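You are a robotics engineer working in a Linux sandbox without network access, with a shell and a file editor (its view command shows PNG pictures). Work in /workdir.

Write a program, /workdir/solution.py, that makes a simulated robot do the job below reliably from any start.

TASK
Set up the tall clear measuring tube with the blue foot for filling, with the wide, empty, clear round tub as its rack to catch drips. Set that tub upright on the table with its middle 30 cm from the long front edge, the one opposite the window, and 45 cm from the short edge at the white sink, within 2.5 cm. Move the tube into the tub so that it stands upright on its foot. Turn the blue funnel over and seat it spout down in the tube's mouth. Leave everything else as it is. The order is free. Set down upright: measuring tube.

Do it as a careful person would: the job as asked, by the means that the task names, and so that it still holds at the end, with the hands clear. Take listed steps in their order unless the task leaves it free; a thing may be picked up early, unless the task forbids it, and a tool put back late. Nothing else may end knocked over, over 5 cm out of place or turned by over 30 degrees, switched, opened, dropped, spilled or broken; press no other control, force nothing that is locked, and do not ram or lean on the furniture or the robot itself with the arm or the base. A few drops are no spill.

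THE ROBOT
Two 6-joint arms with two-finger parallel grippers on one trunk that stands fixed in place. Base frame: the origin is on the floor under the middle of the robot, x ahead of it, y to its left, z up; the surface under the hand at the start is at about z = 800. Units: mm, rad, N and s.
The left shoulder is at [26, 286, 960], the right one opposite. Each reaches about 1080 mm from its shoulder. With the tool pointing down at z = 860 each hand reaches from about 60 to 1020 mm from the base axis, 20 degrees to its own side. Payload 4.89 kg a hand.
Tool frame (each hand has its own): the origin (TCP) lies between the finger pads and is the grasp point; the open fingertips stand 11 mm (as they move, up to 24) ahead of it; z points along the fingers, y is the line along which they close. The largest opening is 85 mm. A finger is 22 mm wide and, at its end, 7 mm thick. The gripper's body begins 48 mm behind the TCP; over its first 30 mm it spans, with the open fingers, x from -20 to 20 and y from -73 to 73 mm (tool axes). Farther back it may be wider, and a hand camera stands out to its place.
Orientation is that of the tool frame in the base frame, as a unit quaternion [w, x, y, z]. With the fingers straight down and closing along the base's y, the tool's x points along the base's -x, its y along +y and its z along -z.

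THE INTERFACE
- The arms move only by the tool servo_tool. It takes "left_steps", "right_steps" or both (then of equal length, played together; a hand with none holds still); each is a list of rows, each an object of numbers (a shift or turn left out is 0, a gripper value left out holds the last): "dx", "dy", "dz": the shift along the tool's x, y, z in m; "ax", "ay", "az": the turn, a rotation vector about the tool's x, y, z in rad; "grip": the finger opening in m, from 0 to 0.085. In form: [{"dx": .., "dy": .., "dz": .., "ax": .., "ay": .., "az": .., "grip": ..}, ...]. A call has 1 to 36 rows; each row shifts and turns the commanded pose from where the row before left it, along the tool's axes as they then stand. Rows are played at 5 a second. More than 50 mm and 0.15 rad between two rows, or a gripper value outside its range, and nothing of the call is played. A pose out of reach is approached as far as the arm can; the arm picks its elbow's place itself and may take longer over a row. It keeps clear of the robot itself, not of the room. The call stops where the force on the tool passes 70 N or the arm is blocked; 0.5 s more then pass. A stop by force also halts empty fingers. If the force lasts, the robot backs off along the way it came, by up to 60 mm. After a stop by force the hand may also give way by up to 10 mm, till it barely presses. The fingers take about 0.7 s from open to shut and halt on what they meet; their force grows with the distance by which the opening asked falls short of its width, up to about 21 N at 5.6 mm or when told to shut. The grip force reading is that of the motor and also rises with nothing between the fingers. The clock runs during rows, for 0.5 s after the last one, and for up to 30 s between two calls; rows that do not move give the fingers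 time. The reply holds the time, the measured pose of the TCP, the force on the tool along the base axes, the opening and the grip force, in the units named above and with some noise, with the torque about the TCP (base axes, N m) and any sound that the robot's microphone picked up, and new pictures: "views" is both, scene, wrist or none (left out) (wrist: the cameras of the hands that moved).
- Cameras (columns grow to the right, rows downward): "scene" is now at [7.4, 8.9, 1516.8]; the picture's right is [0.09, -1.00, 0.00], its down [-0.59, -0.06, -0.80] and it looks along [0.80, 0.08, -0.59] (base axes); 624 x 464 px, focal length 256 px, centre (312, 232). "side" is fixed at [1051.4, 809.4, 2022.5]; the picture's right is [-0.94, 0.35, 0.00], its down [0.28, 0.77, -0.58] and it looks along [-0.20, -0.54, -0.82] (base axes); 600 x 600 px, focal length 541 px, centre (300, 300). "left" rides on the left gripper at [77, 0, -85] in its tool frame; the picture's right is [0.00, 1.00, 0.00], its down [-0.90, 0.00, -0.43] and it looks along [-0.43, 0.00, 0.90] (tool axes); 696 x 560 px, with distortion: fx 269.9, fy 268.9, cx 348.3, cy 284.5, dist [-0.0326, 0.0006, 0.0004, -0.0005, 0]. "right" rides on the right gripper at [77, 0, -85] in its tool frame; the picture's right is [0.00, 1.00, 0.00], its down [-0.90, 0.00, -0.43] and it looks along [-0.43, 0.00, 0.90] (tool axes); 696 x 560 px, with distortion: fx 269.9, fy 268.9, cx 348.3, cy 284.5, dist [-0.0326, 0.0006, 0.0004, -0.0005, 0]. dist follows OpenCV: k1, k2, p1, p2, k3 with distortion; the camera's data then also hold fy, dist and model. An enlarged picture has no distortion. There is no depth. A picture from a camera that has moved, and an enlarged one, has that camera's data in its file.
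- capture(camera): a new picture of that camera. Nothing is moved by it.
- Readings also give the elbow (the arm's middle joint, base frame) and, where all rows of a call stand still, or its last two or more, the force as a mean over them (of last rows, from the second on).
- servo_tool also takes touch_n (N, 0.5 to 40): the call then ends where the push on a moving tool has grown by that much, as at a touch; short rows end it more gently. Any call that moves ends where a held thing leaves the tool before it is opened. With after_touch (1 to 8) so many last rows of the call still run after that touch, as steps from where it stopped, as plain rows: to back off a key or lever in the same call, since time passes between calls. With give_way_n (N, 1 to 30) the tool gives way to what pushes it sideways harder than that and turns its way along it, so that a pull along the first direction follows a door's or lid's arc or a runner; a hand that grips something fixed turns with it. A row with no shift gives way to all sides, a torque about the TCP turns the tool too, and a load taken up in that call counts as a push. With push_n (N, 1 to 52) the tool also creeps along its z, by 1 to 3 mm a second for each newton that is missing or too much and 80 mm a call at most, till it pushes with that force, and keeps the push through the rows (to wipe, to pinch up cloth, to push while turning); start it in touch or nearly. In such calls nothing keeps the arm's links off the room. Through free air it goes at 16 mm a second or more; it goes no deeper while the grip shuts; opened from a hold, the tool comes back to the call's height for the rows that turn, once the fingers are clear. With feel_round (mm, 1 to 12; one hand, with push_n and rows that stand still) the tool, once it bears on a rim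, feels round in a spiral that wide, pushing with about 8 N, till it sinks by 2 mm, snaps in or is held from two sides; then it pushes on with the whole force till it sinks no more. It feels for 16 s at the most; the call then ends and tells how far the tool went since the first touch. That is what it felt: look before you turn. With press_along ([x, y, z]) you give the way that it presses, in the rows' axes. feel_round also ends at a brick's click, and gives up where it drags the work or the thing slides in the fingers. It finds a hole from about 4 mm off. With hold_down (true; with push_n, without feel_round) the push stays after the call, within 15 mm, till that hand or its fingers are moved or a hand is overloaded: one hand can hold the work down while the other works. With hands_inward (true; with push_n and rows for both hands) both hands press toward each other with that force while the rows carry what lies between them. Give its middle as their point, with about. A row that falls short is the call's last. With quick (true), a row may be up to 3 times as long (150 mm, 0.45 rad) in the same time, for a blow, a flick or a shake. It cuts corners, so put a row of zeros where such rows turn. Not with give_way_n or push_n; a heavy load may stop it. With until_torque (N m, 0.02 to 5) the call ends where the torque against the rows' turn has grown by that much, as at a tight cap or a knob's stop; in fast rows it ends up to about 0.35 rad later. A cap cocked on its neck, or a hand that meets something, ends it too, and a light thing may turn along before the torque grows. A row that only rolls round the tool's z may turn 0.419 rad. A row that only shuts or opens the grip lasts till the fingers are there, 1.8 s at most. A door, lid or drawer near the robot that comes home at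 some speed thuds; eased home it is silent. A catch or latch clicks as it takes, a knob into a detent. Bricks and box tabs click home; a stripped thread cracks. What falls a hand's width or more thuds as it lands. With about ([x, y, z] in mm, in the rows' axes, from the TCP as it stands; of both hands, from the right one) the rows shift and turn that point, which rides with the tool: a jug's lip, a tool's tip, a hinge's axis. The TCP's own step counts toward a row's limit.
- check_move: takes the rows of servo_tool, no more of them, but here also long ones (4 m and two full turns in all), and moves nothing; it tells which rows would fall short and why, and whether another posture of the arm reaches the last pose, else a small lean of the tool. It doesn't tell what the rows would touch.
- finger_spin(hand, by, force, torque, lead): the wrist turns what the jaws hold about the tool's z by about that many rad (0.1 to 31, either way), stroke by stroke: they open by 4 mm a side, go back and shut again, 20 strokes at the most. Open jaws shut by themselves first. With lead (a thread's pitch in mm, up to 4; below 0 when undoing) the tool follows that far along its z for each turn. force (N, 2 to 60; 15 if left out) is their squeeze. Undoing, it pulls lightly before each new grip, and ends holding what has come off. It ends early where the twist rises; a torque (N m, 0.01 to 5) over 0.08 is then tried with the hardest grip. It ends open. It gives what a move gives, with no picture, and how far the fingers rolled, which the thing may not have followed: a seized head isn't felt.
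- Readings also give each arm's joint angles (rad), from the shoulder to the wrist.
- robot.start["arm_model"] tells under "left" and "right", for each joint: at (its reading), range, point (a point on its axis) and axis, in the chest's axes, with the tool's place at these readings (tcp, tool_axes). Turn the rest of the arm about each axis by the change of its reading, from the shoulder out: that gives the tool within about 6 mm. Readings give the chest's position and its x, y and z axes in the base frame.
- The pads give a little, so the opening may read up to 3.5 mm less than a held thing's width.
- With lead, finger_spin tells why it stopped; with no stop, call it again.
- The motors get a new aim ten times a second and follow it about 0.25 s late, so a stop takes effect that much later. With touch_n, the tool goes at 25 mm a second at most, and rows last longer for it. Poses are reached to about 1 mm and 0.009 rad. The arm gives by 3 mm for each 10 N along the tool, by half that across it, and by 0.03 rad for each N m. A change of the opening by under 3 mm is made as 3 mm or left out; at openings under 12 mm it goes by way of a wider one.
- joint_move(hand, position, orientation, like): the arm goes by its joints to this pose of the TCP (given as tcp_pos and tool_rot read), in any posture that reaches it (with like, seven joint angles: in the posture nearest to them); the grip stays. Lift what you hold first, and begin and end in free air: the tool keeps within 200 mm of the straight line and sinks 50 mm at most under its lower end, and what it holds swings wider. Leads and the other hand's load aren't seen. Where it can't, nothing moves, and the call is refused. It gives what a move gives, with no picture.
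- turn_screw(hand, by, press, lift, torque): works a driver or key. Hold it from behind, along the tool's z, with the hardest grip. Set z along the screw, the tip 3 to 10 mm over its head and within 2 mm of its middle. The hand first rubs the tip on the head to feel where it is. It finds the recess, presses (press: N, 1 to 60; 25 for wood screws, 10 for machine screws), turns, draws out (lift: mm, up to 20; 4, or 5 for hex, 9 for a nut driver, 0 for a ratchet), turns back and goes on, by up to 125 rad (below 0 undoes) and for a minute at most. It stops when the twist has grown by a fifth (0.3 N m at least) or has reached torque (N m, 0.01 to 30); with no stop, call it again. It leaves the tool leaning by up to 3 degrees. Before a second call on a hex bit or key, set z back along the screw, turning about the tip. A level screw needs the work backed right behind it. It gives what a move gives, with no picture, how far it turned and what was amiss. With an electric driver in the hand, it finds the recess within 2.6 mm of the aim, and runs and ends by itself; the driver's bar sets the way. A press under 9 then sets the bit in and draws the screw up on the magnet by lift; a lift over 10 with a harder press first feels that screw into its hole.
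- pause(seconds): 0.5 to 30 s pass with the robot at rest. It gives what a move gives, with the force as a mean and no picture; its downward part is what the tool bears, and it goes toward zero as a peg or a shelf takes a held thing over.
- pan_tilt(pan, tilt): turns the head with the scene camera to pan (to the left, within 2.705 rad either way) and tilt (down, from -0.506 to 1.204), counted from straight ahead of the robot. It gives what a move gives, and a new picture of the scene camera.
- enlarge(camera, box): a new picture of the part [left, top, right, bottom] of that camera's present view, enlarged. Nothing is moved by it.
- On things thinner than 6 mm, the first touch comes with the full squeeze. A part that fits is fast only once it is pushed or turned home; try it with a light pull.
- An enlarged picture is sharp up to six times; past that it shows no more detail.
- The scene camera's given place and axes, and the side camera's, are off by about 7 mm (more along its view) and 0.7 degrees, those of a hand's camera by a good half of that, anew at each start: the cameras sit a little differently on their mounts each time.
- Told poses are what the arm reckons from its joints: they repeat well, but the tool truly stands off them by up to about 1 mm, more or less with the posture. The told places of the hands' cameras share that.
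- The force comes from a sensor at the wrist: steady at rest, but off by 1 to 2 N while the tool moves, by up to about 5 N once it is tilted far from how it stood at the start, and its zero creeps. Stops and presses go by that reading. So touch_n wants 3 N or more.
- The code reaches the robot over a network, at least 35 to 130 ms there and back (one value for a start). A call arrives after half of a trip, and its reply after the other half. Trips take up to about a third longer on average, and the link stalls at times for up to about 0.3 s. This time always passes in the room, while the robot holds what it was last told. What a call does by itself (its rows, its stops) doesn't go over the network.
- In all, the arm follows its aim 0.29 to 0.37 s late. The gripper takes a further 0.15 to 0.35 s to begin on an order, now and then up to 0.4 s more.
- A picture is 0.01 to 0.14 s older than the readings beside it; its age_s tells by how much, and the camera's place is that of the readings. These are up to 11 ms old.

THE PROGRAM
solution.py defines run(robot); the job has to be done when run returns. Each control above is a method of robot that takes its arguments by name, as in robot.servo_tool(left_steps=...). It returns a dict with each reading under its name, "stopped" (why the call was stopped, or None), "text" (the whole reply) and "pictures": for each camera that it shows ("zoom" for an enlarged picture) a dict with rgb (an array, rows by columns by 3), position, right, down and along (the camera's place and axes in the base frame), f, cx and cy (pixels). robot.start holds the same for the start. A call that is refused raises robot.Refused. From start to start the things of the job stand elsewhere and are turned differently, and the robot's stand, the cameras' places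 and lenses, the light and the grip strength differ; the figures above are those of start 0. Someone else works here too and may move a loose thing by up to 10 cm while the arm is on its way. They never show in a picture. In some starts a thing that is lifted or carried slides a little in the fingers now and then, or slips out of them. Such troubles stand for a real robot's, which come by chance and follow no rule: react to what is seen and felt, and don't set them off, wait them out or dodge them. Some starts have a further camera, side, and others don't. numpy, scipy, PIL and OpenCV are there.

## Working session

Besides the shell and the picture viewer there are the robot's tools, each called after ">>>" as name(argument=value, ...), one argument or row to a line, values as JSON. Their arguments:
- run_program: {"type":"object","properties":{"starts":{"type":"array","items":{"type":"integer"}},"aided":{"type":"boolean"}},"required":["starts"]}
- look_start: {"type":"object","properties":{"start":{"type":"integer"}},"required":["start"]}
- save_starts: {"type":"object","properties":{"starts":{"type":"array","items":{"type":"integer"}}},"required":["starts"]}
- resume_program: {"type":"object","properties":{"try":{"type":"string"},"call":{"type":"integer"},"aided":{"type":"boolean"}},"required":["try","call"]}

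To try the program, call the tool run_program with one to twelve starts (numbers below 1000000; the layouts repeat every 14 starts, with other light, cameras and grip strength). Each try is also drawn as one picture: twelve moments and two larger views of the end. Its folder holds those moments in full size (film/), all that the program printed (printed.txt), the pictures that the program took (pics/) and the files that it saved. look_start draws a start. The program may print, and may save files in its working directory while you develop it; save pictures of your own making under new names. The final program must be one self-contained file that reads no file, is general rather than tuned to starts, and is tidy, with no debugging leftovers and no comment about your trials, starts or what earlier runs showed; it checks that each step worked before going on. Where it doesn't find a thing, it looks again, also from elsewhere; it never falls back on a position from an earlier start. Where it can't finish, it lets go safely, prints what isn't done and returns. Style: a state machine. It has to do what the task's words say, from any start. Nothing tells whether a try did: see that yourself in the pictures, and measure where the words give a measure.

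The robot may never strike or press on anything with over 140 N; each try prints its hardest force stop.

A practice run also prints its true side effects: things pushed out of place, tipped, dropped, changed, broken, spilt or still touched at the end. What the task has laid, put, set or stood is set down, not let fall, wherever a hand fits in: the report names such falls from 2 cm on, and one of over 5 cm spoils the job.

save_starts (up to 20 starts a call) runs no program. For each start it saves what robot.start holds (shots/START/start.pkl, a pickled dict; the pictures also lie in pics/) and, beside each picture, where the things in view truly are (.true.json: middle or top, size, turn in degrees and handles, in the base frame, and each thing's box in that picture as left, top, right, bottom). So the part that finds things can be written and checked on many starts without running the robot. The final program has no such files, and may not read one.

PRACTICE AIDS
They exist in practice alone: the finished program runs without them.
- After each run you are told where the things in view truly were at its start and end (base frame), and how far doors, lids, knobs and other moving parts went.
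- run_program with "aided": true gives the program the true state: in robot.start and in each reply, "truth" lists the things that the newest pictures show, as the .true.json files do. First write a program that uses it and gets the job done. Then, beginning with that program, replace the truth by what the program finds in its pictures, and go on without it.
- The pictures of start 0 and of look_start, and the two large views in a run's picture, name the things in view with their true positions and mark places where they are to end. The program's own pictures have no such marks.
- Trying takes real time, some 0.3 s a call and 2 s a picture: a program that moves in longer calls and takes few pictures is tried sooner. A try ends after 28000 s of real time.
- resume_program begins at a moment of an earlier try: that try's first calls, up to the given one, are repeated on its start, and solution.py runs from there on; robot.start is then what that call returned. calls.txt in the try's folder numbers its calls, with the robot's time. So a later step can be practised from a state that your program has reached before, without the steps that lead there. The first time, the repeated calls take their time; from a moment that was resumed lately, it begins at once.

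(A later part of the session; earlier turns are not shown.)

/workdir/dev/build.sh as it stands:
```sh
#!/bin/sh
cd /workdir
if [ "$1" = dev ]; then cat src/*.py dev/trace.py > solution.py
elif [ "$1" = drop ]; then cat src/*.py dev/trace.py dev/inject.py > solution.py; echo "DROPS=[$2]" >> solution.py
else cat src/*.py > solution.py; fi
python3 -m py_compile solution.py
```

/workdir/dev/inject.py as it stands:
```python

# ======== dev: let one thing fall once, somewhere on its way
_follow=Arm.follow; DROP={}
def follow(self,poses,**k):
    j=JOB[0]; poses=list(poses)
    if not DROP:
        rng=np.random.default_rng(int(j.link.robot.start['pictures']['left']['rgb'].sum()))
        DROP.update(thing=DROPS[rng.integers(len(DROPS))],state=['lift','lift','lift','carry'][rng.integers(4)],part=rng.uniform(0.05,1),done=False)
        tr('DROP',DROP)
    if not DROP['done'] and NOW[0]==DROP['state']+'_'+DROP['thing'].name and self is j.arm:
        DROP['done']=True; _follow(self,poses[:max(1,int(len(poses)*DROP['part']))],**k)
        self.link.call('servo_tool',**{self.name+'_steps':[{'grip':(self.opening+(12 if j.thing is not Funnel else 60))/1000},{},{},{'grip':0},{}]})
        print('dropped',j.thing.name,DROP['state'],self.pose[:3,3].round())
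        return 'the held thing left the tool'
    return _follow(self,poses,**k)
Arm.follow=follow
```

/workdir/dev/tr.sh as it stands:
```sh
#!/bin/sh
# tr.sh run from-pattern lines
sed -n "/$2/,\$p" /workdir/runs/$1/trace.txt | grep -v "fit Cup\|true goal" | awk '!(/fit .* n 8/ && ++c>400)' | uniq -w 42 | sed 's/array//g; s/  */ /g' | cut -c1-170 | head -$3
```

```bash
cd /workdir && dev/tr.sh 025_start3 grip_funnel 75
```

```text
grip_funnel call 213 t 361.1 ('left', False, 64.4)
 truth funnel [677.0, 47.0, 863.0] yaw 39.0 tilt 0 [800.0, 925.0]
lift_funnel call 214 t 363.5 ('left', False, 18.3)
 truth funnel [676.0, 47.0, 933.0] yaw 39.0 tilt 0 [870.0, 995.0]
 held Funnel pic 84 n 1 q 1.00 seen 31 lead [670.4 44.2 994.5] d [0.9 0.1 0.1] turn 0.2
carry_funnel call 216 t 365.7 ('left', False, 18.3)
 truth funnel [768.0, -138.0, 1166.0] yaw -164.0 tilt 161 [1078.0, 1254.0]
aim_funnel call 217 t 373.0 ('left', False, 17.2)
 truth funnel [768.0, -138.0, 1166.0] yaw -164.0 tilt 161 [1078.0, 1253.0]
 held Funnel pic 86 n 2 q 0.85 seen 89 lead [ 761.6 -124.4 1103.3] d [-8.7 4.8 10.9] turn 16.5
 fit Tube pic 86 n 1 q 0.80 seen 126 pos [ 770.8 -128.7 804. ] d [0.6 0.4 0. ] tilt 0.0
 truth funnel [768.0, -138.0, 1165.0] yaw -164.0 tilt 161 [1078.0, 1253.0]
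## aim: the funnel has turned in the hand
carry_funnel call 222 t 380.5 ('left', False, 17.2)
 truth funnel [761.0, -126.0, 1169.0] yaw 155.0 tilt 174 [1098.0, 1241.0]
aim_funnel call 223 t 384.3 ('left', False, 16.8)
 held Funnel pic 88 n 2 q 0.99 seen 91 lead [ 768.3 -124.2 1106.4] d [-1.7 4.4 2.9] turn 5.2
 fit Tube pic 88 n 1 q 0.82 seen 133 pos [ 770.5 -128.8 804. ] d [0.2 0.2 0. ] tilt 0.0
## aim: the funnel has turned in the hand
carry_funnel call 228 t 391.8 ('left', False, 16.8)
## carry: the funnel can't be set down as it sits in the hand
recover_funnel call 228 t 391.8 ('left', False, 16.8)
 truth funnel [760.0, -126.0, 1220.0] yaw 155.0 tilt 174 [1148.0, 1291.0]
carry_funnel call 230 t 395.7 ('left', False, 16.8)
 truth funnel [538.0, -164.0, 916.0] yaw 104.0 tilt 4 [847.0, 985.0]
aim_funnel call 231 t 402.7 ('left', False, 16.0)
 held Funnel pic 90 n 2 q 1.00 seen 62 lead [ 544.1 -173.9 978.5] d [ 0.2 -0. -5.2] turn 1.0
 truth funnel [537.0, -163.0, 882.0] yaw 104.0 tilt 4 [814.0, 950.0]
 held Funnel pic 92 n 2 q 1.00 seen 57 lead [ 543.7 -173. 940.4] d [ 0.1 -0. -3.8] turn 0.5
 truth funnel [536.0, -161.0, 885.0] yaw 104.0 tilt 3 [819.0, 952.0]
put_funnel call 238 t 410.1 ('left', False, 16.0)
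 stopped: stopped in row 14 (left hand): the force on the tool changed by as much as was asked; the commanded pose now lies on the row's line, as far along as the tool go
 truth funnel [535.0, -162.0, 864.0] yaw 104.0 tilt 0 [801.0, 927.0]
 truth funnel [536.0, -162.0, 862.0] yaw 104.0 tilt 0 [800.0, 925.0]
recover_funnel call 241 t 418.2 ('left', False, 64.0)
survey_funnel call 245 t 426.1 None
 fit Tub pic 100 n 8 q 0.96 seen 607 pos [ 770. -128.3 800. ] d [-3.2 -1.3 0. ] tilt 0.0
 fit Tube pic 100 n 8 q 0.80 seen 666 pos [ 769.5 -128.8 800. ] d [-3.7 5.3 0. ] tilt 0.0
 fit Tube pic 100 n 8 q 0.84 seen 658 pos [ 769.4 -128.9 804. ] d [-0.1 -0.1 0. ] tilt 0.0
 fit Funnel pic 100 n 8 q 0.96 seen 438 pos [ 538.8 -172.2 800. ] d [-1. -2.9 0. ] tilt 0.0
 fit Funnel pic 100 n 8 q 0.73 seen 439 pos [ 535.8 -169.8 800. ] d [ 20.4 -12.1 0. ] tilt 0.0
 poses [('tub', ([ 770. , -128.3, 800. ]), 0), ('tube', ([ 769.4, -128.9, 804. ]), 0), ('funnel', ([ 538.8, -172.3, 800. ]), 0)] goal [ 776.7 -123.5 800. ] cups 1
choose_funnel call 265 t 469.5 None
approach_funnel call 265 t 469.5 None
 fit Funnel pic 101 n 1 q 0.96 seen 114 pos [ 539.2 -171.7 800. ] d [0.4 0.6 0. ] tilt 0.0
 fit Funnel pic 102 n 1 q 0.94 seen 162 pos [ 538.2 -173.8 800. ] d [-0.6 -1.5 0. ] tilt 0.0
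 fit Funnel pic 103 n 1 q 0.97 seen 121 pos [ 538.2 -173.9 800. ] d [ 0. -0.1 0. ] tilt 0.0
 fit Funnel pic 104 n 1 q 1.00 seen 101 pos [ 538. -174.9 800. ] d [-0.2 -1.1 0. ] tilt 0.0
 fit Funnel pic 105 n 1 q 0.97 seen 104 pos [ 538.1 -175.2 800. ] d [-0.1 -1.5 0. ] tilt 0.0
grip_funnel call 276 t 485.9 ('right', False, 64.4)
 truth funnel [535.0, -162.0, 863.0] yaw 104.0 tilt 0 [800.0, 925.0]
lift_funnel call 277 t 488.5 ('right', False, 17.9)
 truth funnel [535.0, -162.0, 932.0] yaw 104.0 tilt 0 [870.0, 995.0]
 held Funnel pic 106 n 1 q 1.00 seen 28 lead [ 537.1 -173.5 995.9] d [-0.8 0.4 1.9] turn 0.2
carry_funnel call 279 t 490.7 ('right', False, 17.9)
 truth funnel [758.0, -128.0, 1154.0] yaw 179.0 tilt 180 [1091.0, 1217.0]
aim_funnel call 280 t 498.7 ('right', False, 17.9)
 truth funnel [758.0, -129.0, 1154.0] yaw 179.0 tilt 180 [1091.0, 1217.0]
 held Funnel pic 108 n 2 q 0.97 seen 114 lead [ 767.7 -128.1 1092. ] d [-2.3 0.7 -0.8] turn 1.3
 fit Tube pic 108 n 1 q 0.48 seen 122 pos [ 775.2 -133.2 804. ] d [ 5.8 -4.3 0. ] tilt 0.0
 truth funnel [755.0, -128.0, 1130.0] yaw 176.0 tilt 179 [1066.0, 1194.0]
 held Funnel pic 110 n 2 q 0.97 seen 106 lead [ 763.9 -128. 1068.2] d [-5.2 0.2 0.5] turn 2.2
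 fit Tube pic 110 n 1 q 0.51 seen 104 pos [ 776.3 -133.8 804. ] d [ 6.9 -4.9 0. ] tilt 0.0
 truth funnel [758.0, -129.0, 1129.0] yaw 176.0 tilt 179 [1066.0, 1193.0]
seat_funnel call 287 t 506.3 ('right', False, 17.6)
 truth funnel [759.0, -128.0, 1128.0] yaw 176.0 tilt 179 [1063.0, 1192.0]
 truth funnel [753.0, -130.0, 1100.0] yaw 175.0 tilt 179 [1036.0, 1164.0]
 truth funnel [753.0, -130.0, 1070.0] yaw 176.0 tilt 170 [995.0, 1145.0]
 truth funnel [758.0, -128.0, 1060.0] yaw 175.0 tilt 176 [992.0, 1129.0]
inspect_funnel call 293 t 523.7 ('right', False, 72.5)
 fit Tub pic 112 n 2 q 0.93 seen 232 pos [ 769.3 -127.1 800. ] d [-0.6 1.2 0. ] tilt 0.0
 fit Tube pic 112 n 2 q 0.61 seen 279 pos [ 769.6 -129. 804. ] d [ 0.3 -0.1 0. ] tilt 0.0
 fit Funnel pic 112 n 2 q 0.84 seen 246 pos [ 766.2 -131. 1121.6] d [-3.5 -2. 4.6] tilt 176.3
 poses [('tub', ([ 769.3, -127.1, 800. ]), 0), ('tube', ([ 769.6, -129. , 804. ]), 0), ('funnel', ([ 766.2, -131. , 1121.6]), 176)] goal [ 776.7 -123.5 800. ] cups 1
choose_funnel call 298 t 533.9 None
```

```bash
cd /workdir && for s in 7 3 10 12; do echo == $s; grep "truth tub \|^lift_tube\|^carry_tube\|^grip_tub \|^put_tub " runs/025_start$s/trace.txt | cut -c1-90 | awk '/lift_tube/{c++} c>=2 && n<6 {print; n++}'; done
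```

```text
== 7
lift_tube call 113 t 193.9 ('left', False, 29.7)
carry_tube call 115 t 197.0 ('left', False, 29.7)
grip_tub call 142 t 240.1 ('right', False, 44.5)
      truth tub [828.0, -49.0, 846.0] yaw -23.0 tilt 0 [800.0, 893.0]
      truth tub [828.0, -50.0, 915.0] yaw -23.0 tilt 1 [867.0, 963.0]
      truth tub [884.0, -94.0, 906.0] yaw -39.0 tilt 1 [859.0, 952.0]
== 3
lift_tube call 93 t 160.4 ('left', False, 29.6)
carry_tube call 95 t 163.6 ('left', False, 29.6)
      truth tub [684.0, -124.0, 846.0] yaw 29.0 tilt 0 [800.0, 892.0]
      truth tub [682.0, -126.0, 846.0] yaw 29.0 tilt 0 [800.0, 892.0]
      truth tub [656.0, -158.0, 846.0] yaw 29.0 tilt 0 [800.0, 892.0]
grip_tub call 152 t 263.9 ('right', False, 44.1)
== 10
lift_tube call 92 t 146.8 ('left', False, 30.0)
carry_tube call 94 t 150.0 ('left', False, 30.0)
grip_tub call 122 t 194.2 ('left', False, 44.1)
      truth tub [689.0, -37.0, 846.0] yaw -12.0 tilt 0 [800.0, 893.0]
      truth tub [689.0, -37.0, 915.0] yaw -12.0 tilt 1 [867.0, 962.0]
      truth tub [741.0, -84.0, 910.0] yaw 8.0 tilt 2 [860.0, 959.0]
== 12
lift_tube call 92 t 150.5 ('left', False, 30.4)
carry_tube call 94 t 153.6 ('left', False, 30.1)
grip_tub call 121 t 197.2 ('right', False, 44.5)
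      truth tub [754.0, -44.0, 846.0] yaw -162.0 tilt 0 [800.0, 893.0]
      truth tub [754.0, -45.0, 915.0] yaw -162.0 tilt 1 [868.0, 962.0]
      truth tub [810.0, -90.0, 906.0] yaw -148.0 tilt 1 [857.0, 955.0]
```

```bash
cd /workdir && sed -n '/^inspect_tube/,$p' runs/025_start3/trace.txt | grep -v "fit Cup\|true goal" | sed 's/array//g; s/  */ /g' | cut -c1-160 | head -70
```

```text
inspect_tube call 76 t 136.6 ('left', False, 64.0)
 fit Tub pic 31 n 2 q 0.96 seen 242 pos [717.9 -81.3 800. ] d [ 0.3 -0.1 0. ] tilt 0.0
 fit Tube pic 31 n 2 q 0.65 seen 281 pos [718.2 -81.1 804. ] d [0.6 0. 0. ] tilt 0.0
 poses [('tub', ([717.9, -81.3, 800. ]), 0), ('tube', ([718.2, -81.1, 804. ]), 0), ('funnel', ([670.1, 42.5, 800. ]), 0)] goal [721.7 -78.5 800. ] cups 1
choose_tube call 81 t 145.1 None
approach_tube call 81 t 145.1 None
 fit Tube pic 32 n 1 q 0.94 seen 133 pos [717.6 -80.8 804. ] d [-0.6 0.4 0. ] tilt 0.0
 fit Tube pic 33 n 1 q 0.66 seen 163 pos [725. -84.9 804. ] d [ 6.8 -3.8 0. ] tilt 0.0
 fit Tube pic 34 n 1 q 0.79 seen 182 pos [717.1 -80.7 804. ] d [-7.8 4.3 0. ] tilt 0.0
 fit Tube pic 35 n 1 q 0.76 seen 163 pos [716.7 -80.8 804. ] d [-8.3 4.2 0. ] tilt 0.0
 fit Tube pic 36 n 1 q 0.73 seen 144 pos [717.7 -81.2 804. ] d [-7.2 3.8 0. ] tilt 0.0
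grip_tube call 92 t 158.1 ('left', False, 64.0)
 truth tube [717.0, -82.0, 929.0] yaw 173.0 tilt 0 [804.0, 1054.0]
lift_tube call 93 t 160.4 ('left', False, 29.6)
 truth tube [717.0, -82.0, 1068.0] yaw 173.0 tilt 0 [943.0, 1193.0]
 truth tube [717.0, -82.0, 1068.0] yaw 173.0 tilt 0 [943.0, 1194.0]
 held Tube pic 37 n 1 q 0.74 seen 111 lead [719. -82.2 941.4] d [-6.1 3.1 -1.9] turn 1.8
carry_tube call 95 t 163.6 ('left', False, 29.6)
 truth tube [496.0, -155.0, 1068.0] yaw 160.0 tilt 2 [941.0, 1194.0]
aim_tube call 96 t 166.8 ('left', False, 29.6)
 held Tube pic 39 n 2 q 0.88 seen 212 lead [ 499.5 -157.7 943. ] d [-1.2 1.5 2.2] turn 1.4
 truth tube [500.0, -159.0, 945.0] yaw 160.0 tilt 0 [819.0, 1070.0]
 held Tube pic 41 n 2 q 0.90 seen 177 lead [ 501.4 -159.5 818.2] d [ 1. -0.7 -2.2] turn 0.4
 truth tube [500.0, -159.0, 946.0] yaw 160.0 tilt 0 [821.0, 1072.0]
put_tube call 103 t 177.7 ('left', False, 29.6)
 stopped: stopped in row 15 (left hand): the force on the tool changed by as much as was asked; the commanded pose now lies on the row's line, as far along as t
 truth tube [500.0, -159.0, 925.0] yaw 160.0 tilt 0 [800.0, 1050.0]
inspect_tube call 106 t 185.7 ('left', False, 64.7)
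 fit Tube pic 43 n 2 q 0.95 seen 266 pos [ 500.4 -158.7 800. ] d [-0.5 0.1 0. ] tilt 0.0
 poses [('tub', ([717.9, -81.3, 800. ]), 0), ('tube', ([ 500.4, -158.7, 800. ]), 0), ('funnel', ([670.1, 42.5, 800. ]), 0)] goal [ 776.7 -123.5 800. ] cups 1
choose_tube call 111 t 194.2 None
approach_tub call 111 t 194.2 None
 fit Tub pic 44 n 1 q 1.00 seen 120 pos [717.9 -82.3 800. ] d [ 0.1 -1.1 0. ] tilt 0.0
 fit Tub pic 45 n 1 q 1.00 seen 109 pos [717.8 -81.2 800. ] d [-0.1 0. 0. ] tilt 0.0
 truth tub [684.0, -124.0, 846.0] yaw 29.0 tilt 0 [800.0, 892.0]
 truth tub [682.0, -126.0, 846.0] yaw 29.0 tilt 0 [800.0, 892.0]
 fit Tub pic 46 n 1 q 0.15 seen 103 pos [715.7 -87.2 800. ] d [-2.1 -6. 0. ] tilt 0.0
## approach: the tub is not seen where it should be
recover_tub call 118 t 204.9 ('right', False, 44.1)
 truth tub [656.0, -158.0, 846.0] yaw 29.0 tilt 0 [800.0, 892.0]
survey_tub call 122 t 212.8 None
 fit Tub pic 54 n 8 q 0.99 seen 570 pos [ 656.2 -158.1 800. ] d [-0.3 0.8 0. ] tilt 0.0
 fit Tub pic 54 n 8 q 0.99 seen 571 pos [ 656.2 -158.1 800. ] d [-0. -0. 0.] tilt 0.0
 fit Tube pic 54 n 8 q 0.93 seen 475 pos [ 500.2 -159.5 800. ] d [-0.7 -0.8 0. ] tilt 0.0
 fit Tube pic 54 n 8 q 0.93 seen 477 pos [ 500.2 -159.5 800. ] d [-0. -0. 0.] tilt 0.0
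 fit Funnel pic 54 n 8 q 0.95 seen 506 pos [670.3 42.4 800. ] d [-0.4 -3.9 0. ] tilt 0.0
 fit Funnel pic 54 n 8 q 0.95 seen 504 pos [670.3 42.4 800. ] d [-0. -0. 0.] tilt 0.0
 fit Funnel pic 54 n 8 q 0.95 seen 505 pos [670.2 42.3 800. ] d [13.4 10.6 0. ] tilt 0.0
 poses [('tub', ([ 656.2, -158.1, 800. ]), 0), ('tube', ([ 500.2, -159.5, 800. ]), 0), ('funnel', ([670.3, 42.4, 800. ]), 0)] goal [ 776.7 -123.5 800. ] cups 1
choose_tub call 141 t 249.4 None
approach_tub call 141 t 249.4 None
 fit Tub pic 55 n 1 q 1.00 seen 121 pos [ 655.3 -158.2 800. ] d [-0.9 -0.1 0. ] tilt 0.0
 fit Tub pic 56 n 1 q 0.99 seen 110 pos [ 655.3 -157. 800. ] d [-0.9 1. 0. ] tilt 0.0
 fit Tub pic 57 n 1 q 0.96 seen 102 pos [ 655.3 -157.3 800. ] d [-0. -0.3 0. ] tilt 0.0
 fit Tub pic 58 n 1 q 0.86 seen 101 pos [ 655.1 -157.2 800. ] d [-0.2 -0.1 0. ] tilt 0.0
 fit Tub pic 59 n 1 q 0.74 seen 82 pos [ 655.3 -157.2 800. ] d [-0. -0.2 0. ] tilt 0.0
grip_tub call 152 t 263.9 ('right', False, 44.1)
 truth tub [656.0, -156.0, 846.0] yaw 28.0 tilt 0 [800.0, 893.0]
lift_tub call 153 t 266.1 ('right', False, 12.1)
 truth tub [656.0, -156.0, 914.0] yaw 28.0 tilt 1 [866.0, 962.0]
 held Tub pic 60 n 1 q 0.98 seen 79 lead [ 656. -156. 867.9] d [1.2 0.5 0.2] turn 0.5
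carry_tub call 155 t 268.3 ('right', False, 12.5)
 truth tub [775.0, -116.0, 895.0] yaw 71.0 tilt 9 [833.0, 956.0]
aim_tub call 156 t 270.9 ('right', False, 14.4)
 truth tub [775.0, -116.0, 895.0] yaw 71.0 tilt 9 [834.0, 956.0]
 held Tub pic 62 n 2 q 0.76 seen 130 lead [ 787.5 -114.5 862.3] d [10.4 8.7 2.3] turn 9.3
 truth tub [769.0, -121.0, 854.0] yaw 71.0 tilt 10 [795.0, 914.0]
 held Tub pic 64 n 2 q 0.74 seen 134 lead [ 774.8 -121.2 817.8] d [-2.3 2. -2.5] turn 1.9
 truth tub [770.0, -123.0, 857.0] yaw 71.0 tilt 9 [798.0, 916.0]
put_tub call 163 t 279.3 ('right', False, 14.4)
```

```bash
cd /workdir && dev/build.sh && echo truth: $(grep -c truth solution.py) open: $(grep -c "open(\|pickle\|imwrite" solution.py) && awk 'length>115' solution.py | wc -l && wc -l solution.py && tail -5 solution.py && (python3 -m pyflakes solution.py 2>/dev/null || true) && md5sum solution.py && cp solution.py dev/sol_final_026.py
```

```text
truth: 0 open: 0
0
1508 solution.py
        return State.END


def run(robot):
    Job(robot).run()
9042f3a67248c659f214180a712ea2c3  solution.py
```

>>> run_program(
  starts=[7000,7001,7002,7003,7004,7005,7006,7007,7008,7009,7010,7011],
)

```text
start 7000: the program ran to its end; ended at 191 s after 114 calls; force stops 0; side effects: none; picture: runs/026_start7000/film.png
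truly, at the start (base frame, mm): clean dye tub middle [797.0, 207.0, 846.0], turned -139.0 degrees; mixing area top [1103.0, -127.0, 800.0], turned -135.0 degrees; measuring cylinder middle [574.0, -164.0, 925.0], turned -106.0 degrees; funnel middle [649.0, 55.0, 862.0], turned -22.0 degrees
truly, at the end (base frame, mm): clean dye tub middle [813.0, -85.0, 846.0], turned -116.0 degrees; mixing area top [1103.0, -127.0, 800.0], turned -135.0 degrees; measuring cylinder middle [814.0, -84.0, 929.0], turned -95.0 degrees; funnel middle [806.0, -91.0, 1061.0], turned -138.0 degrees
truly, parts that move: kitchen scale tare button slides from 0 (shut) to 2 (open) mm: -0 at the start, -0 to -0 on the way, -0 at the end; kettle lid turns from 0 (shut) to 82 (open) degrees: -0 at the start, -0 to -0 on the way, -0 at the end; plant sprayer trigger turns from 0 (shut) to 20 (open) degrees: -0 at the start, -0 to -0 on the way, -0 at the end
Done: the tub is at its place, with the tube in it and the funnel seated.

start 7001: the program ran to its end; ended at 196 s after 113 calls; force stops 0; side effects: none; picture: runs/026_start7001/film.png
truly, at the start (base frame, mm): clean dye tub middle [833.0, 187.0, 846.0], turned 138.0 degrees; mixing area top [1103.0, -127.0, 800.0], turned -135.0 degrees; measuring cylinder middle [519.0, -122.0, 925.0], turned 46.0 degrees; funnel middle [682.0, 53.0, 862.0], turned 40.0 degrees
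truly, at the end (base frame, mm): clean dye tub middle [815.0, -88.0, 846.0], turned 172.0 degrees; mixing area top [1103.0, -127.0, 800.0], turned -135.0 degrees; measuring cylinder middle [815.0, -89.0, 929.0], turned 59.0 degrees; funnel middle [805.0, -89.0, 1060.0], turned 178.0 degrees
truly, parts that move: kitchen scale tare button slides from 0 (shut) to 2 (open) mm: -0 at the start, -0 to -0 on the way, -0 at the end; kettle lid turns from 0 (shut) to 82 (open) degrees: -0 at the start, -0 to -0 on the way, -0 at the end; plant sprayer trigger turns from 0 (shut) to 20 (open) degrees: -0 at the start, -0 to -0 on the way, -0 at the end
Done: the tub is at its place, with the tube in it and the funnel seated.

start 7002: the program ran to its end; ended at 206 s after 113 calls; force stops 0; side effects: none; picture: runs/026_start7002/film.png
truly, at the start (base frame, mm): clean dye tub middle [1016.0, 296.0, 846.0], turned -129.0 degrees; mixing area top [1103.0, -127.0, 800.0], turned -135.0 degrees; measuring cylinder middle [441.0, -192.0, 925.0], turned 26.0 degrees; funnel middle [662.0, 36.0, 862.0], turned -176.0 degrees
truly, at the end (base frame, mm): clean dye tub middle [813.0, -89.0, 846.0], turned -180.0 degrees; mixing area top [1103.0, -127.0, 800.0], turned -135.0 degrees; measuring cylinder middle [812.0, -90.0, 929.0], turned 46.0 degrees; funnel middle [819.0, -83.0, 1060.0], turned 47.0 degrees
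truly, parts that move: kitchen scale tare button slides from 0 (shut) to 2 (open) mm: -0 at the start, -0 to -0 on the way, -0 at the end; kettle lid turns from 0 (shut) to 82 (open) degrees: -0 at the start, -0 to -0 on the way, -0 at the end; plant sprayer trigger turns from 0 (shut) to 20 (open) degrees: -0 at the start, -0 to -0 on the way, -0 at the end
Done: the tub is at its place, with the tube in it and the funnel seated.

start 7003: the program ran to its end; ended at 258 s after 143 calls; force stops 0; side effects: none; picture: runs/026_start7003/film.png
truly, at the start (base frame, mm): clean dye tub middle [968.0, 381.0, 846.0], turned 16.0 degrees; mixing area top [1068.0, -163.0, 800.0], turned -135.0 degrees; measuring cylinder middle [444.0, -198.0, 925.0], turned 159.0 degrees; funnel middle [677.0, 47.0, 862.0], turned 39.0 degrees
truly, at the end (base frame, mm): clean dye tub middle [776.0, -124.0, 846.0], turned -34.0 degrees; mixing area top [1068.0, -163.0, 800.0], turned -135.0 degrees; measuring cylinder middle [776.0, -123.0, 929.0], turned 174.0 degrees; funnel middle [766.0, -123.0, 1060.0], turned 175.0 degrees
truly, parts that move: kitchen scale tare button slides from 0 (shut) to 2 (open) mm: -0 at the start, -0 to -0 on the way, -0 at the end; kettle lid turns from 0 (shut) to 82 (open) degrees: -0 at the start, -0 to -0 on the way, -0 at the end; plant sprayer trigger turns from 0 (shut) to 20 (open) degrees: -0 at the start, -0 to -0 on the way, -0 at the end
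approach: the funnel is not seen where it should be
Done: the tub is at its place, with the tube in it and the funnel seated.

start 7004: the program ran to its end; ended at 195 s after 114 calls; force stops 0; side effects: none; picture: runs/026_start7004/film.png
truly, at the start (base frame, mm): clean dye tub middle [840.0, 289.0, 846.0], turned -48.0 degrees; mixing area top [1068.0, -162.0, 800.0], turned -135.0 degrees; measuring cylinder middle [386.0, -188.0, 925.0], turned 3.0 degrees; funnel middle [726.0, 95.0, 862.0], turned 102.0 degrees
truly, at the end (base frame, mm): clean dye tub middle [777.0, -123.0, 846.0], turned -34.0 degrees; mixing area top [1068.0, -162.0, 800.0], turned -135.0 degrees; measuring cylinder middle [773.0, -123.0, 929.0], turned 27.0 degrees; funnel middle [767.0, -116.0, 1060.0], turned 131.0 degrees
truly, parts that move: kitchen scale tare button slides from 0 (shut) to 2 (open) mm: -0 at the start, -0 to -0 on the way, -0 at the end; kettle lid turns from 0 (shut) to 82 (open) degrees: -0 at the start, -0 to -0 on the way, -0 at the end; plant sprayer trigger turns from 0 (shut) to 20 (open) degrees: -0 at the start, -0 to -0 on the way, -0 at the end
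Done: the tub is at its place, with the tube in it and the funnel seated.

start 7005: the program ran to its end; ended at 247 s after 143 calls; force stops 0; side effects: none; picture: runs/026_start7005/film.png
truly, at the start (base frame, mm): clean dye tub middle [917.0, 294.0, 846.0], turned 149.0 degrees; mixing area top [1068.0, -162.0, 800.0], turned -135.0 degrees; measuring cylinder middle [533.0, -256.0, 925.0], turned -6.0 degrees; funnel middle [688.0, 57.0, 862.0], turned 101.0 degrees
truly, at the end (base frame, mm): clean dye tub middle [778.0, -122.0, 846.0], turned -166.0 degrees; mixing area top [1068.0, -162.0, 800.0], turned -135.0 degrees; measuring cylinder middle [777.0, -122.0, 929.0], turned 9.0 degrees; funnel middle [776.0, -112.0, 1060.0], turned 99.0 degrees
truly, parts that move: kitchen scale tare button slides from 0 (shut) to 2 (open) mm: -0 at the start, -0 to -0 on the way, -0 at the end; kettle lid turns from 0 (shut) to 82 (open) degrees: -0 at the start, -0 to -0 on the way, -0 at the end; plant sprayer trigger turns from 0 (shut) to 20 (open) degrees: -0 at the start, -0 to -0 on the way, -0 at the end
approach: the tub is not seen where it should be
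Done: the tub is at its place, with the tube in it and the funnel seated.

start 7006: the program ran to its end; ended at 202 s after 113 calls; force stops 0; side effects: none; picture: runs/026_start7006/film.png
truly, at the start (base frame, mm): clean dye tub middle [929.0, 252.0, 846.0], turned -110.0 degrees; mixing area top [1068.0, -92.0, 800.0], turned -135.0 degrees; measuring cylinder middle [479.0, -210.0, 925.0], turned 54.0 degrees; funnel middle [682.0, 191.0, 862.0], turned -132.0 degrees
truly, at the end (base frame, mm): clean dye tub middle [780.0, -53.0, 846.0], turned -138.0 degrees; mixing area top [1068.0, -92.0, 800.0], turned -135.0 degrees; measuring cylinder middle [780.0, -54.0, 929.0], turned 84.0 degrees; funnel middle [790.0, -54.0, 1060.0], turned -3.0 degrees
truly, parts that move: kitchen scale tare button slides from 0 (shut) to 2 (open) mm: -0 at the start, -0 to -0 on the way, -0 at the end; kettle lid turns from 0 (shut) to 82 (open) degrees: -0 at the start, -0 to -0 on the way, -0 at the end; plant sprayer trigger turns from 0 (shut) to 20 (open) degrees: -0 at the start, -0 to -0 on the way, -0 at the end
Done: the tub is at its place, with the tube in it and the funnel seated.

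start 7007: the program ran to its end; ended at 250 s after 127 calls; force stops 0; side effects: none; picture: runs/026_start7007/film.png
truly, at the start (base frame, mm): clean dye tub middle [1079.0, 290.0, 846.0], turned 32.0 degrees; mixing area top [1174.0, -127.0, 800.0], turned -135.0 degrees; measuring cylinder middle [568.0, -245.0, 925.0], turned 159.0 degrees; funnel middle [916.0, 151.0, 862.0], turned -141.0 degrees
truly, at the end (base frame, mm): clean dye tub middle [1164.0, 301.0, 846.0], turned 32.0 degrees; mixing area top [1174.0, -127.0, 800.0], turned -135.0 degrees; measuring cylinder middle [568.0, -245.0, 925.0], turned 159.0 degrees; funnel middle [916.0, 151.0, 862.0], turned -141.0 degrees
truly, parts that move: kettle lid turns from 0 (shut) to 82 (open) degrees: -0 at the start, -0 to -0 on the way, -0 at the end; kitchen scale tare button slides from 0 (shut) to 2 (open) mm: -0 at the start, -0 to -0 on the way, -0 at the end
approach: the tub is not seen where it should be
choose: no hand can take the tub where it lies
choose: no hand can take the tub where it lies
choose: no hand can take the tub where it lies
choose: no hand can take the tub where it lies
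choose: no hand can take the tub where it lies
Not done: the tub is not at its place; the tube does not stand in the tub; the funnel is not seated in the tube; the last state could not be checked

start 7008: the program ran to its end; ended at 194 s after 113 calls; force stops 0; side effects: none; picture: runs/026_start7008/film.png
truly, at the start (base frame, mm): clean dye tub middle [996.0, 282.0, 846.0], turned -165.0 degrees; mixing area top [1068.0, -162.0, 800.0], turned -135.0 degrees; measuring cylinder middle [575.0, -104.0, 925.0], turned 51.0 degrees; funnel middle [627.0, 60.0, 862.0], turned -66.0 degrees
truly, at the end (base frame, mm): clean dye tub middle [777.0, -117.0, 846.0], turned 143.0 degrees; mixing area top [1068.0, -162.0, 800.0], turned -135.0 degrees; measuring cylinder middle [776.0, -118.0, 929.0], turned 53.0 degrees; funnel middle [778.0, -128.0, 1061.0], turned -78.0 degrees
truly, parts that move: kitchen scale tare button slides from 0 (shut) to 2 (open) mm: -0 at the start, -0 to -0 on the way, -0 at the end; kettle lid turns from 0 (shut) to 82 (open) degrees: -0 at the start, -0 to -0 on the way, -0 at the end; plant sprayer trigger turns from 0 (shut) to 20 (open) degrees: -0 at the start, -0 to -0 on the way, -0 at the end
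Done: the tub is at its place, with the tube in it and the funnel seated.

start 7009: the program ran to its end; ended at 193 s after 113 calls; force stops 0; side effects: none; picture: runs/026_start7009/film.png
truly, at the start (base frame, mm): clean dye tub middle [870.0, 330.0, 846.0], turned -162.0 degrees; mixing area top [1068.0, -92.0, 800.0], turned -135.0 degrees; measuring cylinder middle [555.0, -203.0, 925.0], turned -139.0 degrees; funnel middle [660.0, 167.0, 862.0], turned -120.0 degrees
truly, at the end (base frame, mm): clean dye tub middle [780.0, -49.0, 846.0], turned -159.0 degrees; mixing area top [1068.0, -92.0, 800.0], turned -135.0 degrees; measuring cylinder middle [780.0, -49.0, 929.0], turned -118.0 degrees; funnel middle [789.0, -52.0, 1062.0], turned -19.0 degrees
truly, parts that move: kitchen scale tare button slides from 0 (shut) to 2 (open) mm: -0 at the start, -0 to -0 on the way, -0 at the end; kettle lid turns from 0 (shut) to 82 (open) degrees: -0 at the start, -0 to -0 on the way, -0 at the end; plant sprayer trigger turns from 0 (shut) to 20 (open) degrees: -0 at the start, -0 to -0 on the way, -0 at the end
Done: the tub is at its place, with the tube in it and the funnel seated.

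start 7010: the program ran to its end; ended at 199 s after 113 calls; force stops 0; side effects: none; picture: runs/026_start7010/film.png
truly, at the start (base frame, mm): clean dye tub middle [779.0, -8.0, 846.0], turned 4.0 degrees; mixing area top [1032.0, -127.0, 800.0], turned -135.0 degrees; measuring cylinder middle [542.0, -109.0, 925.0], turned -38.0 degrees; funnel middle [590.0, 85.0, 862.0], turned 56.0 degrees
truly, at the end (base frame, mm): clean dye tub middle [736.0, -81.0, 846.0], turned -35.0 degrees; mixing area top [1032.0, -127.0, 800.0], turned -135.0 degrees; measuring cylinder middle [737.0, -80.0, 929.0], turned -31.0 degrees; funnel middle [728.0, -74.0, 1060.0], turned 145.0 degrees
truly, parts that move: kitchen scale tare button slides from 0 (shut) to 2 (open) mm: -0 at the start, -0 to -0 on the way, -0 at the end; kettle lid turns from 0 (shut) to 82 (open) degrees: -0 at the start, -0 to -0 on the way, -0 at the end; plant sprayer trigger turns from 0 (shut) to 20 (open) degrees: -0 at the start, -0 to -0 on the way, -0 at the end
Done: the tub is at its place, with the tube in it and the funnel seated.

start 7011: the program ran to its end; ended at 257 s after 136 calls; force stops 0; side effects: none; picture: runs/026_start7011/film.png
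truly, at the start (base frame, mm): clean dye tub middle [1067.0, 418.0, 846.0], turned 69.0 degrees; mixing area top [1138.0, -92.0, 800.0], turned -135.0 degrees; measuring cylinder middle [675.0, 6.0, 925.0], turned -171.0 degrees; funnel middle [823.0, 235.0, 862.0], turned -41.0 degrees
truly, at the end (base frame, mm): clean dye tub middle [846.0, -48.0, 846.0], turned -14.0 degrees; mixing area top [1138.0, -92.0, 800.0], turned -135.0 degrees; measuring cylinder middle [846.0, -47.0, 929.0], turned -166.0 degrees; funnel middle [855.0, -50.0, 1060.0], turned -17.0 degrees
truly, parts that move: kettle lid turns from 0 (shut) to 82 (open) degrees: -0 at the start, -0 to -0 on the way, -0 at the end; kitchen scale tare button slides from 0 (shut) to 2 (open) mm: -0 at the start, -0 to -0 on the way, -0 at the end; plant sprayer trigger turns from 0 (shut) to 20 (open) degrees: -0 at the start, -0 to -0 on the way, -0 at the end
Done: the tub is at its place, with the tube in it and the funnel seated.
```

View /workdir/runs/026_start7007/film.png

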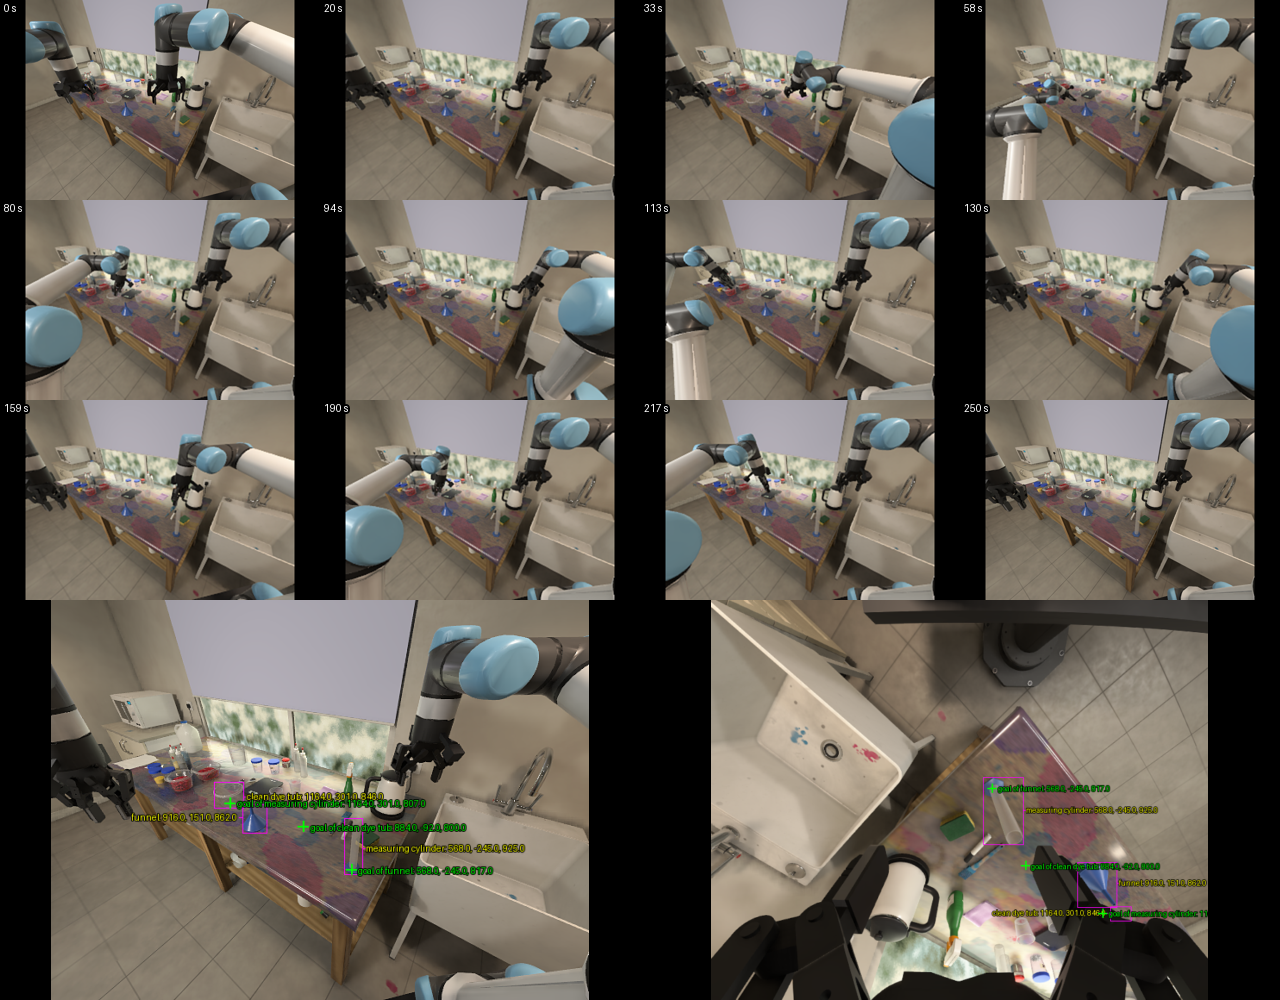

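```bash
cd /workdir && cat dev/sim.py; cat dev/lib.py | head -60; head -40 runs/026_start7007/calls.txt | cut -c1-150
```

```text
# offline kinematic simulator: perfect vision, no physics
exec(open('dev/lib.py').read())
import io,contextlib
START=pickle.load(open('shots/0/start.pkl','rb'))
class R:
    start=START
    class Refused(Exception): pass
    def pause(s,**k): return {}
def setq(arm,q):
    p=arm.forward(q)[0]; x,y,z,w=Rotation.from_matrix(p[:3,:3]).as_quat(); r=arm.link.readings
    r[arm.name+'_tool_rot']=[w,x,y,z]; r[arm.name+'_tcp_pos']=p[:3,3]; r[arm.name+'_joint angles']=np.insert(q,2,0)
LOW=[999,999]; J=[None]; PATH=[]; STATES=[]
def follow(s,poses,**k):
    j=J[0]; poses=list(poses)
    if k.get('touch_n')==3: poses=[j.tool]
    for p in poses:
        q=s.solve(p,s.flipped)
        if q is None: return 'it fell short'
        setq(s,q); b=s.bulk(q,s.opening)[0]; h=b[:,2]-b[:,3]-800; LOW[:]=min(LOW[0],h[:11].min()),min(LOW[1],h[11:].min())
        if j.arm is s and j.in_hand is not None: PATH.append((j.thing,p@j.in_hand))
    return 'touch' if k.get('touch_n')==3 and j.support() is not Tube else None
Arm.follow=follow
def grip(s,*o): s.link.readings[s.name+'_width']=o[-1] if o[-1]>0 else np.mean(J[0].thing.held_widths)
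Arm.grip=grip
Arm.flip=lambda s: setq(s,s.solve(s.home(not s.flipped),not s.flipped))
Eyes.look=lambda s,a: None
Job.confirm=lambda s,t,v,within: s.poses[t]
Job.find_in_hand=lambda s,v: None
Job.seated_fit=lambda s,v: Fit(s.seated_pose(),1,99)
def find_all(s,views):
    if not s.poses: s.poses.update(s.initial)
    return []
Job.find_all=find_all
for st in State:
    if st is State.END: continue
    def w(f,n):
        def g(s):
            r=f(s); STATES.append(n+(':'+s.arm.name[0]+'uf'[s.arm.flipped]+' p%.0f c%.0f'%tuple(np.degrees(np.arcsin([-s.arm.pose[2,2],s.arm.pose[2,0]]))) if n=='grip' else '')); return r
        return g
    setattr(Job,st.name.lower(),w(getattr(Job,st.name.lower()),st.name.lower()))
def simulate(table,poses,cups=(),most=2):
    global MOST_TROUBLES; MOST_TROUBLES=most
    j=J[0]=Job(R()); j.planner.table=table; j.initial=poses; j.planner.cups=list(cups); PATH.clear(); LOW[:]=999,999; STATES.clear(); out=io.StringIO()
    with contextlib.redirect_stdout(out): j.run()
    return j,out.getvalue().strip().split('\n')
def layout(n):
    import json
    th={}
    for f in glob.glob(f'shots/{n}/pics/*.true.json'):
        for t in json.load(open(f))['things']: th[t['name']]=t
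    T=Table(np.array(th['mixing area']['top'])-630*U-530*V,np.pi/4)
    return T,{v:axis_pose([*th[k]['centre'][:2],800]) for k,v in NAMES.items()},[axis_pose(T.point(670,350))]
def stats(T):
    o=''
    for th in STACK:
        m=np.array([apply(p,th.middle) for t,p in PATH if t is th])
        if len(m):
            a,i=T.coordinates(m); o+=f' {th.name} in{i.min():.0f}..{i.max():.0f} z{m[:,2].max()-800-th.middle[2]:.0f} len{np.linalg.norm(np.diff(m,axis=0),axis=1).sum():.0f}'
    return o
if __name__=='__main__' and sys.argv[0].endswith('sim.py'):
    for n in range(14):
        T,P,C=layout(n); t=time.time(); j,out=simulate(T,P,C)
        print(n,[s for s in STATES if s.startswith(('grip','slide'))],np.round(LOW),out[:-1],out[-1][:8],round(time.time()-t))
import pickle,sys,time,glob,os
exec(''.join(open(f).read() for f in sorted(glob.glob('/workdir/src/*.py'))))
from PIL import Image
np.set_printoptions(precision=1,suppress=True,linewidth=200)
U=level(np.pi/4); V=level(-np.pi/4)
def load(run):
    log=pickle.load(open(f'{run}/log.pkl','rb'))
    for e in log:
        p=dict(e['pic']); p['rgb']=cv2.imdecode(p['rgb'],1)
        t=e['tools'].get(e['cam'],(None,85))
        e['view']=View(p,e['cam'],t[0],t[1])
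    return log
def true_table(e): return Table(np.array(e['truth']['mixing area']['top'])-630*U-530*V,np.pi/4)
def save(ims,cols,name='dev/o.png',scale=1):
    ims=[np.dstack([i]*3) if i.ndim==2 else i for i in ims]
    h=max(i.shape[0] for i in ims); w=max(i.shape[1] for i in ims)
    W=np.zeros((h*((len(ims)+cols-1)//cols),w*cols,3),'u1')
    for k,i in enumerate(ims): W[h*(k//cols):h*(k//cols)+i.shape[0],w*(k%cols):w*(k%cols)+i.shape[1]]=np.clip(i,0,255)
    if scale!=1: W=cv2.resize(W,None,fx=scale,fy=scale,interpolation=cv2.INTER_AREA)
    Image.fromarray(W).save(name)
RUNS=sorted(glob.glob('runs/009_*')+glob.glob('runs/010_*'),key=lambda r:int(r.split('start')[1]))
NAMES={'clean dye tub':Tub,'measuring cylinder':Tube,'funnel':Funnel}
def loadc(run):
    log=load(run); m=pickle.load(open(run+'/mounts.pkl','rb'))
    for e in log:
        if e['cam'] in m: e['view'].place(m[e['cam']]); e['view'].mask(3)
    for c in m:
        cast=np.median(np.vstack([e['view'].log_colour[e['view'].free>0][::20] for e in log if e['cam']==c and e['tag'] in('start','survey')]),axis=0)
        for e in log:
            if e['cam']==c: e['view'].cast=cast
    return log
def true_base(e,th):
    t=e['truth'][[n for n in NAMES if NAMES[n] is th][0]]; c=np.array(t['centre'])
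    if th is Funnel: c=c-10*level(rad(t['yaw']))
    c[2]=(t['foot_top_z'][0]+t['foot_top_z'][1])/2-{Tub:46,Tube:125,Funnel:62.5}[th]
    return c,t
def overlay(th,pose,v,size=300,reach=3):
    pts=np.vstack([v.project(p) for c,p,n in outline(th,pose,v)]); lo=np.clip(pts.min(0)-15,0,[690,550]); hi=np.clip(pts.max(0)+15,5,[696,560]); k=size/max((hi-lo).max(),30)
    im=cv2.warpAffine(v.rgb,np.array([[k,0,-k*lo[0]],[0,k,-k*lo[1]]]),(size,size),flags=cv2.INTER_CUBIC)
    for p,n,o,s,_ in edges(th,pose,v,reach):
        for q,w in zip(v.project(p),s): cv2.circle(im,tuple(((q-lo)*k*16).round().astype(int).tolist()),16,(int(255*(1-w)),int(255*w),0),-1,cv2.LINE_AA,4)
    return im
def loadn(run):
    log=pickle.load(open(f'{run}/log.pkl','rb')); m=pickle.load(open(run+'/mounts.pkl','rb')); c=pickle.load(open(run+'/casts.pkl','rb'))
    class L(list):
        def view(s,i):
            e=s[i]
            if 'view' not in e:
                p=dict(e['pic']); p['rgb']=cv2.imdecode(p['rgb'],1); t=e['tools'][e['cam']]
                v=e['view']=View(p,e['cam'],t[0],t[1],e['others']); v.place(m[e['cam']]); v.cast=c[e['cam']]; v.mask(4)
            return e['view']
    return L(log)
1 1.7 s servo_tool
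2 4.0 s servo_tool
3 6.8 s servo_tool
4 6.8 s capture
5 9.6 s servo_tool
6 9.6 s capture
7 12.8 s servo_tool
8 12.8 s capture
9 16.8 s servo_tool
10 16.8 s capture
11 19.8 s servo_tool
12 22.3 s servo_tool
13 22.4 s capture
14 25.7 s servo_tool
15 25.8 s capture
16 29.9 s servo_tool
17 30.0 s capture
18 32.7 s servo_tool
19 32.8 s capture
20 35.5 s servo_tool
21 45.6 s servo_tool
22 45.7 s capture
23 47.6 s servo_tool
24 52.6 s servo_tool
25 52.6 s capture
26 54.4 s servo_tool
27 54.4 s capture
28 56.5 s pause
29 57.9 s servo_tool
30 60.1 s servo_tool
31 62.0 s servo_tool
32 66.8 s servo_tool
33 69.6 s servo_tool
34 69.7 s capture
35 72.4 s servo_tool
36 72.5 s capture
37 75.6 s servo_tool
38 75.7 s capture
39 79.6 s servo_tool
40 79.7 s capture
```

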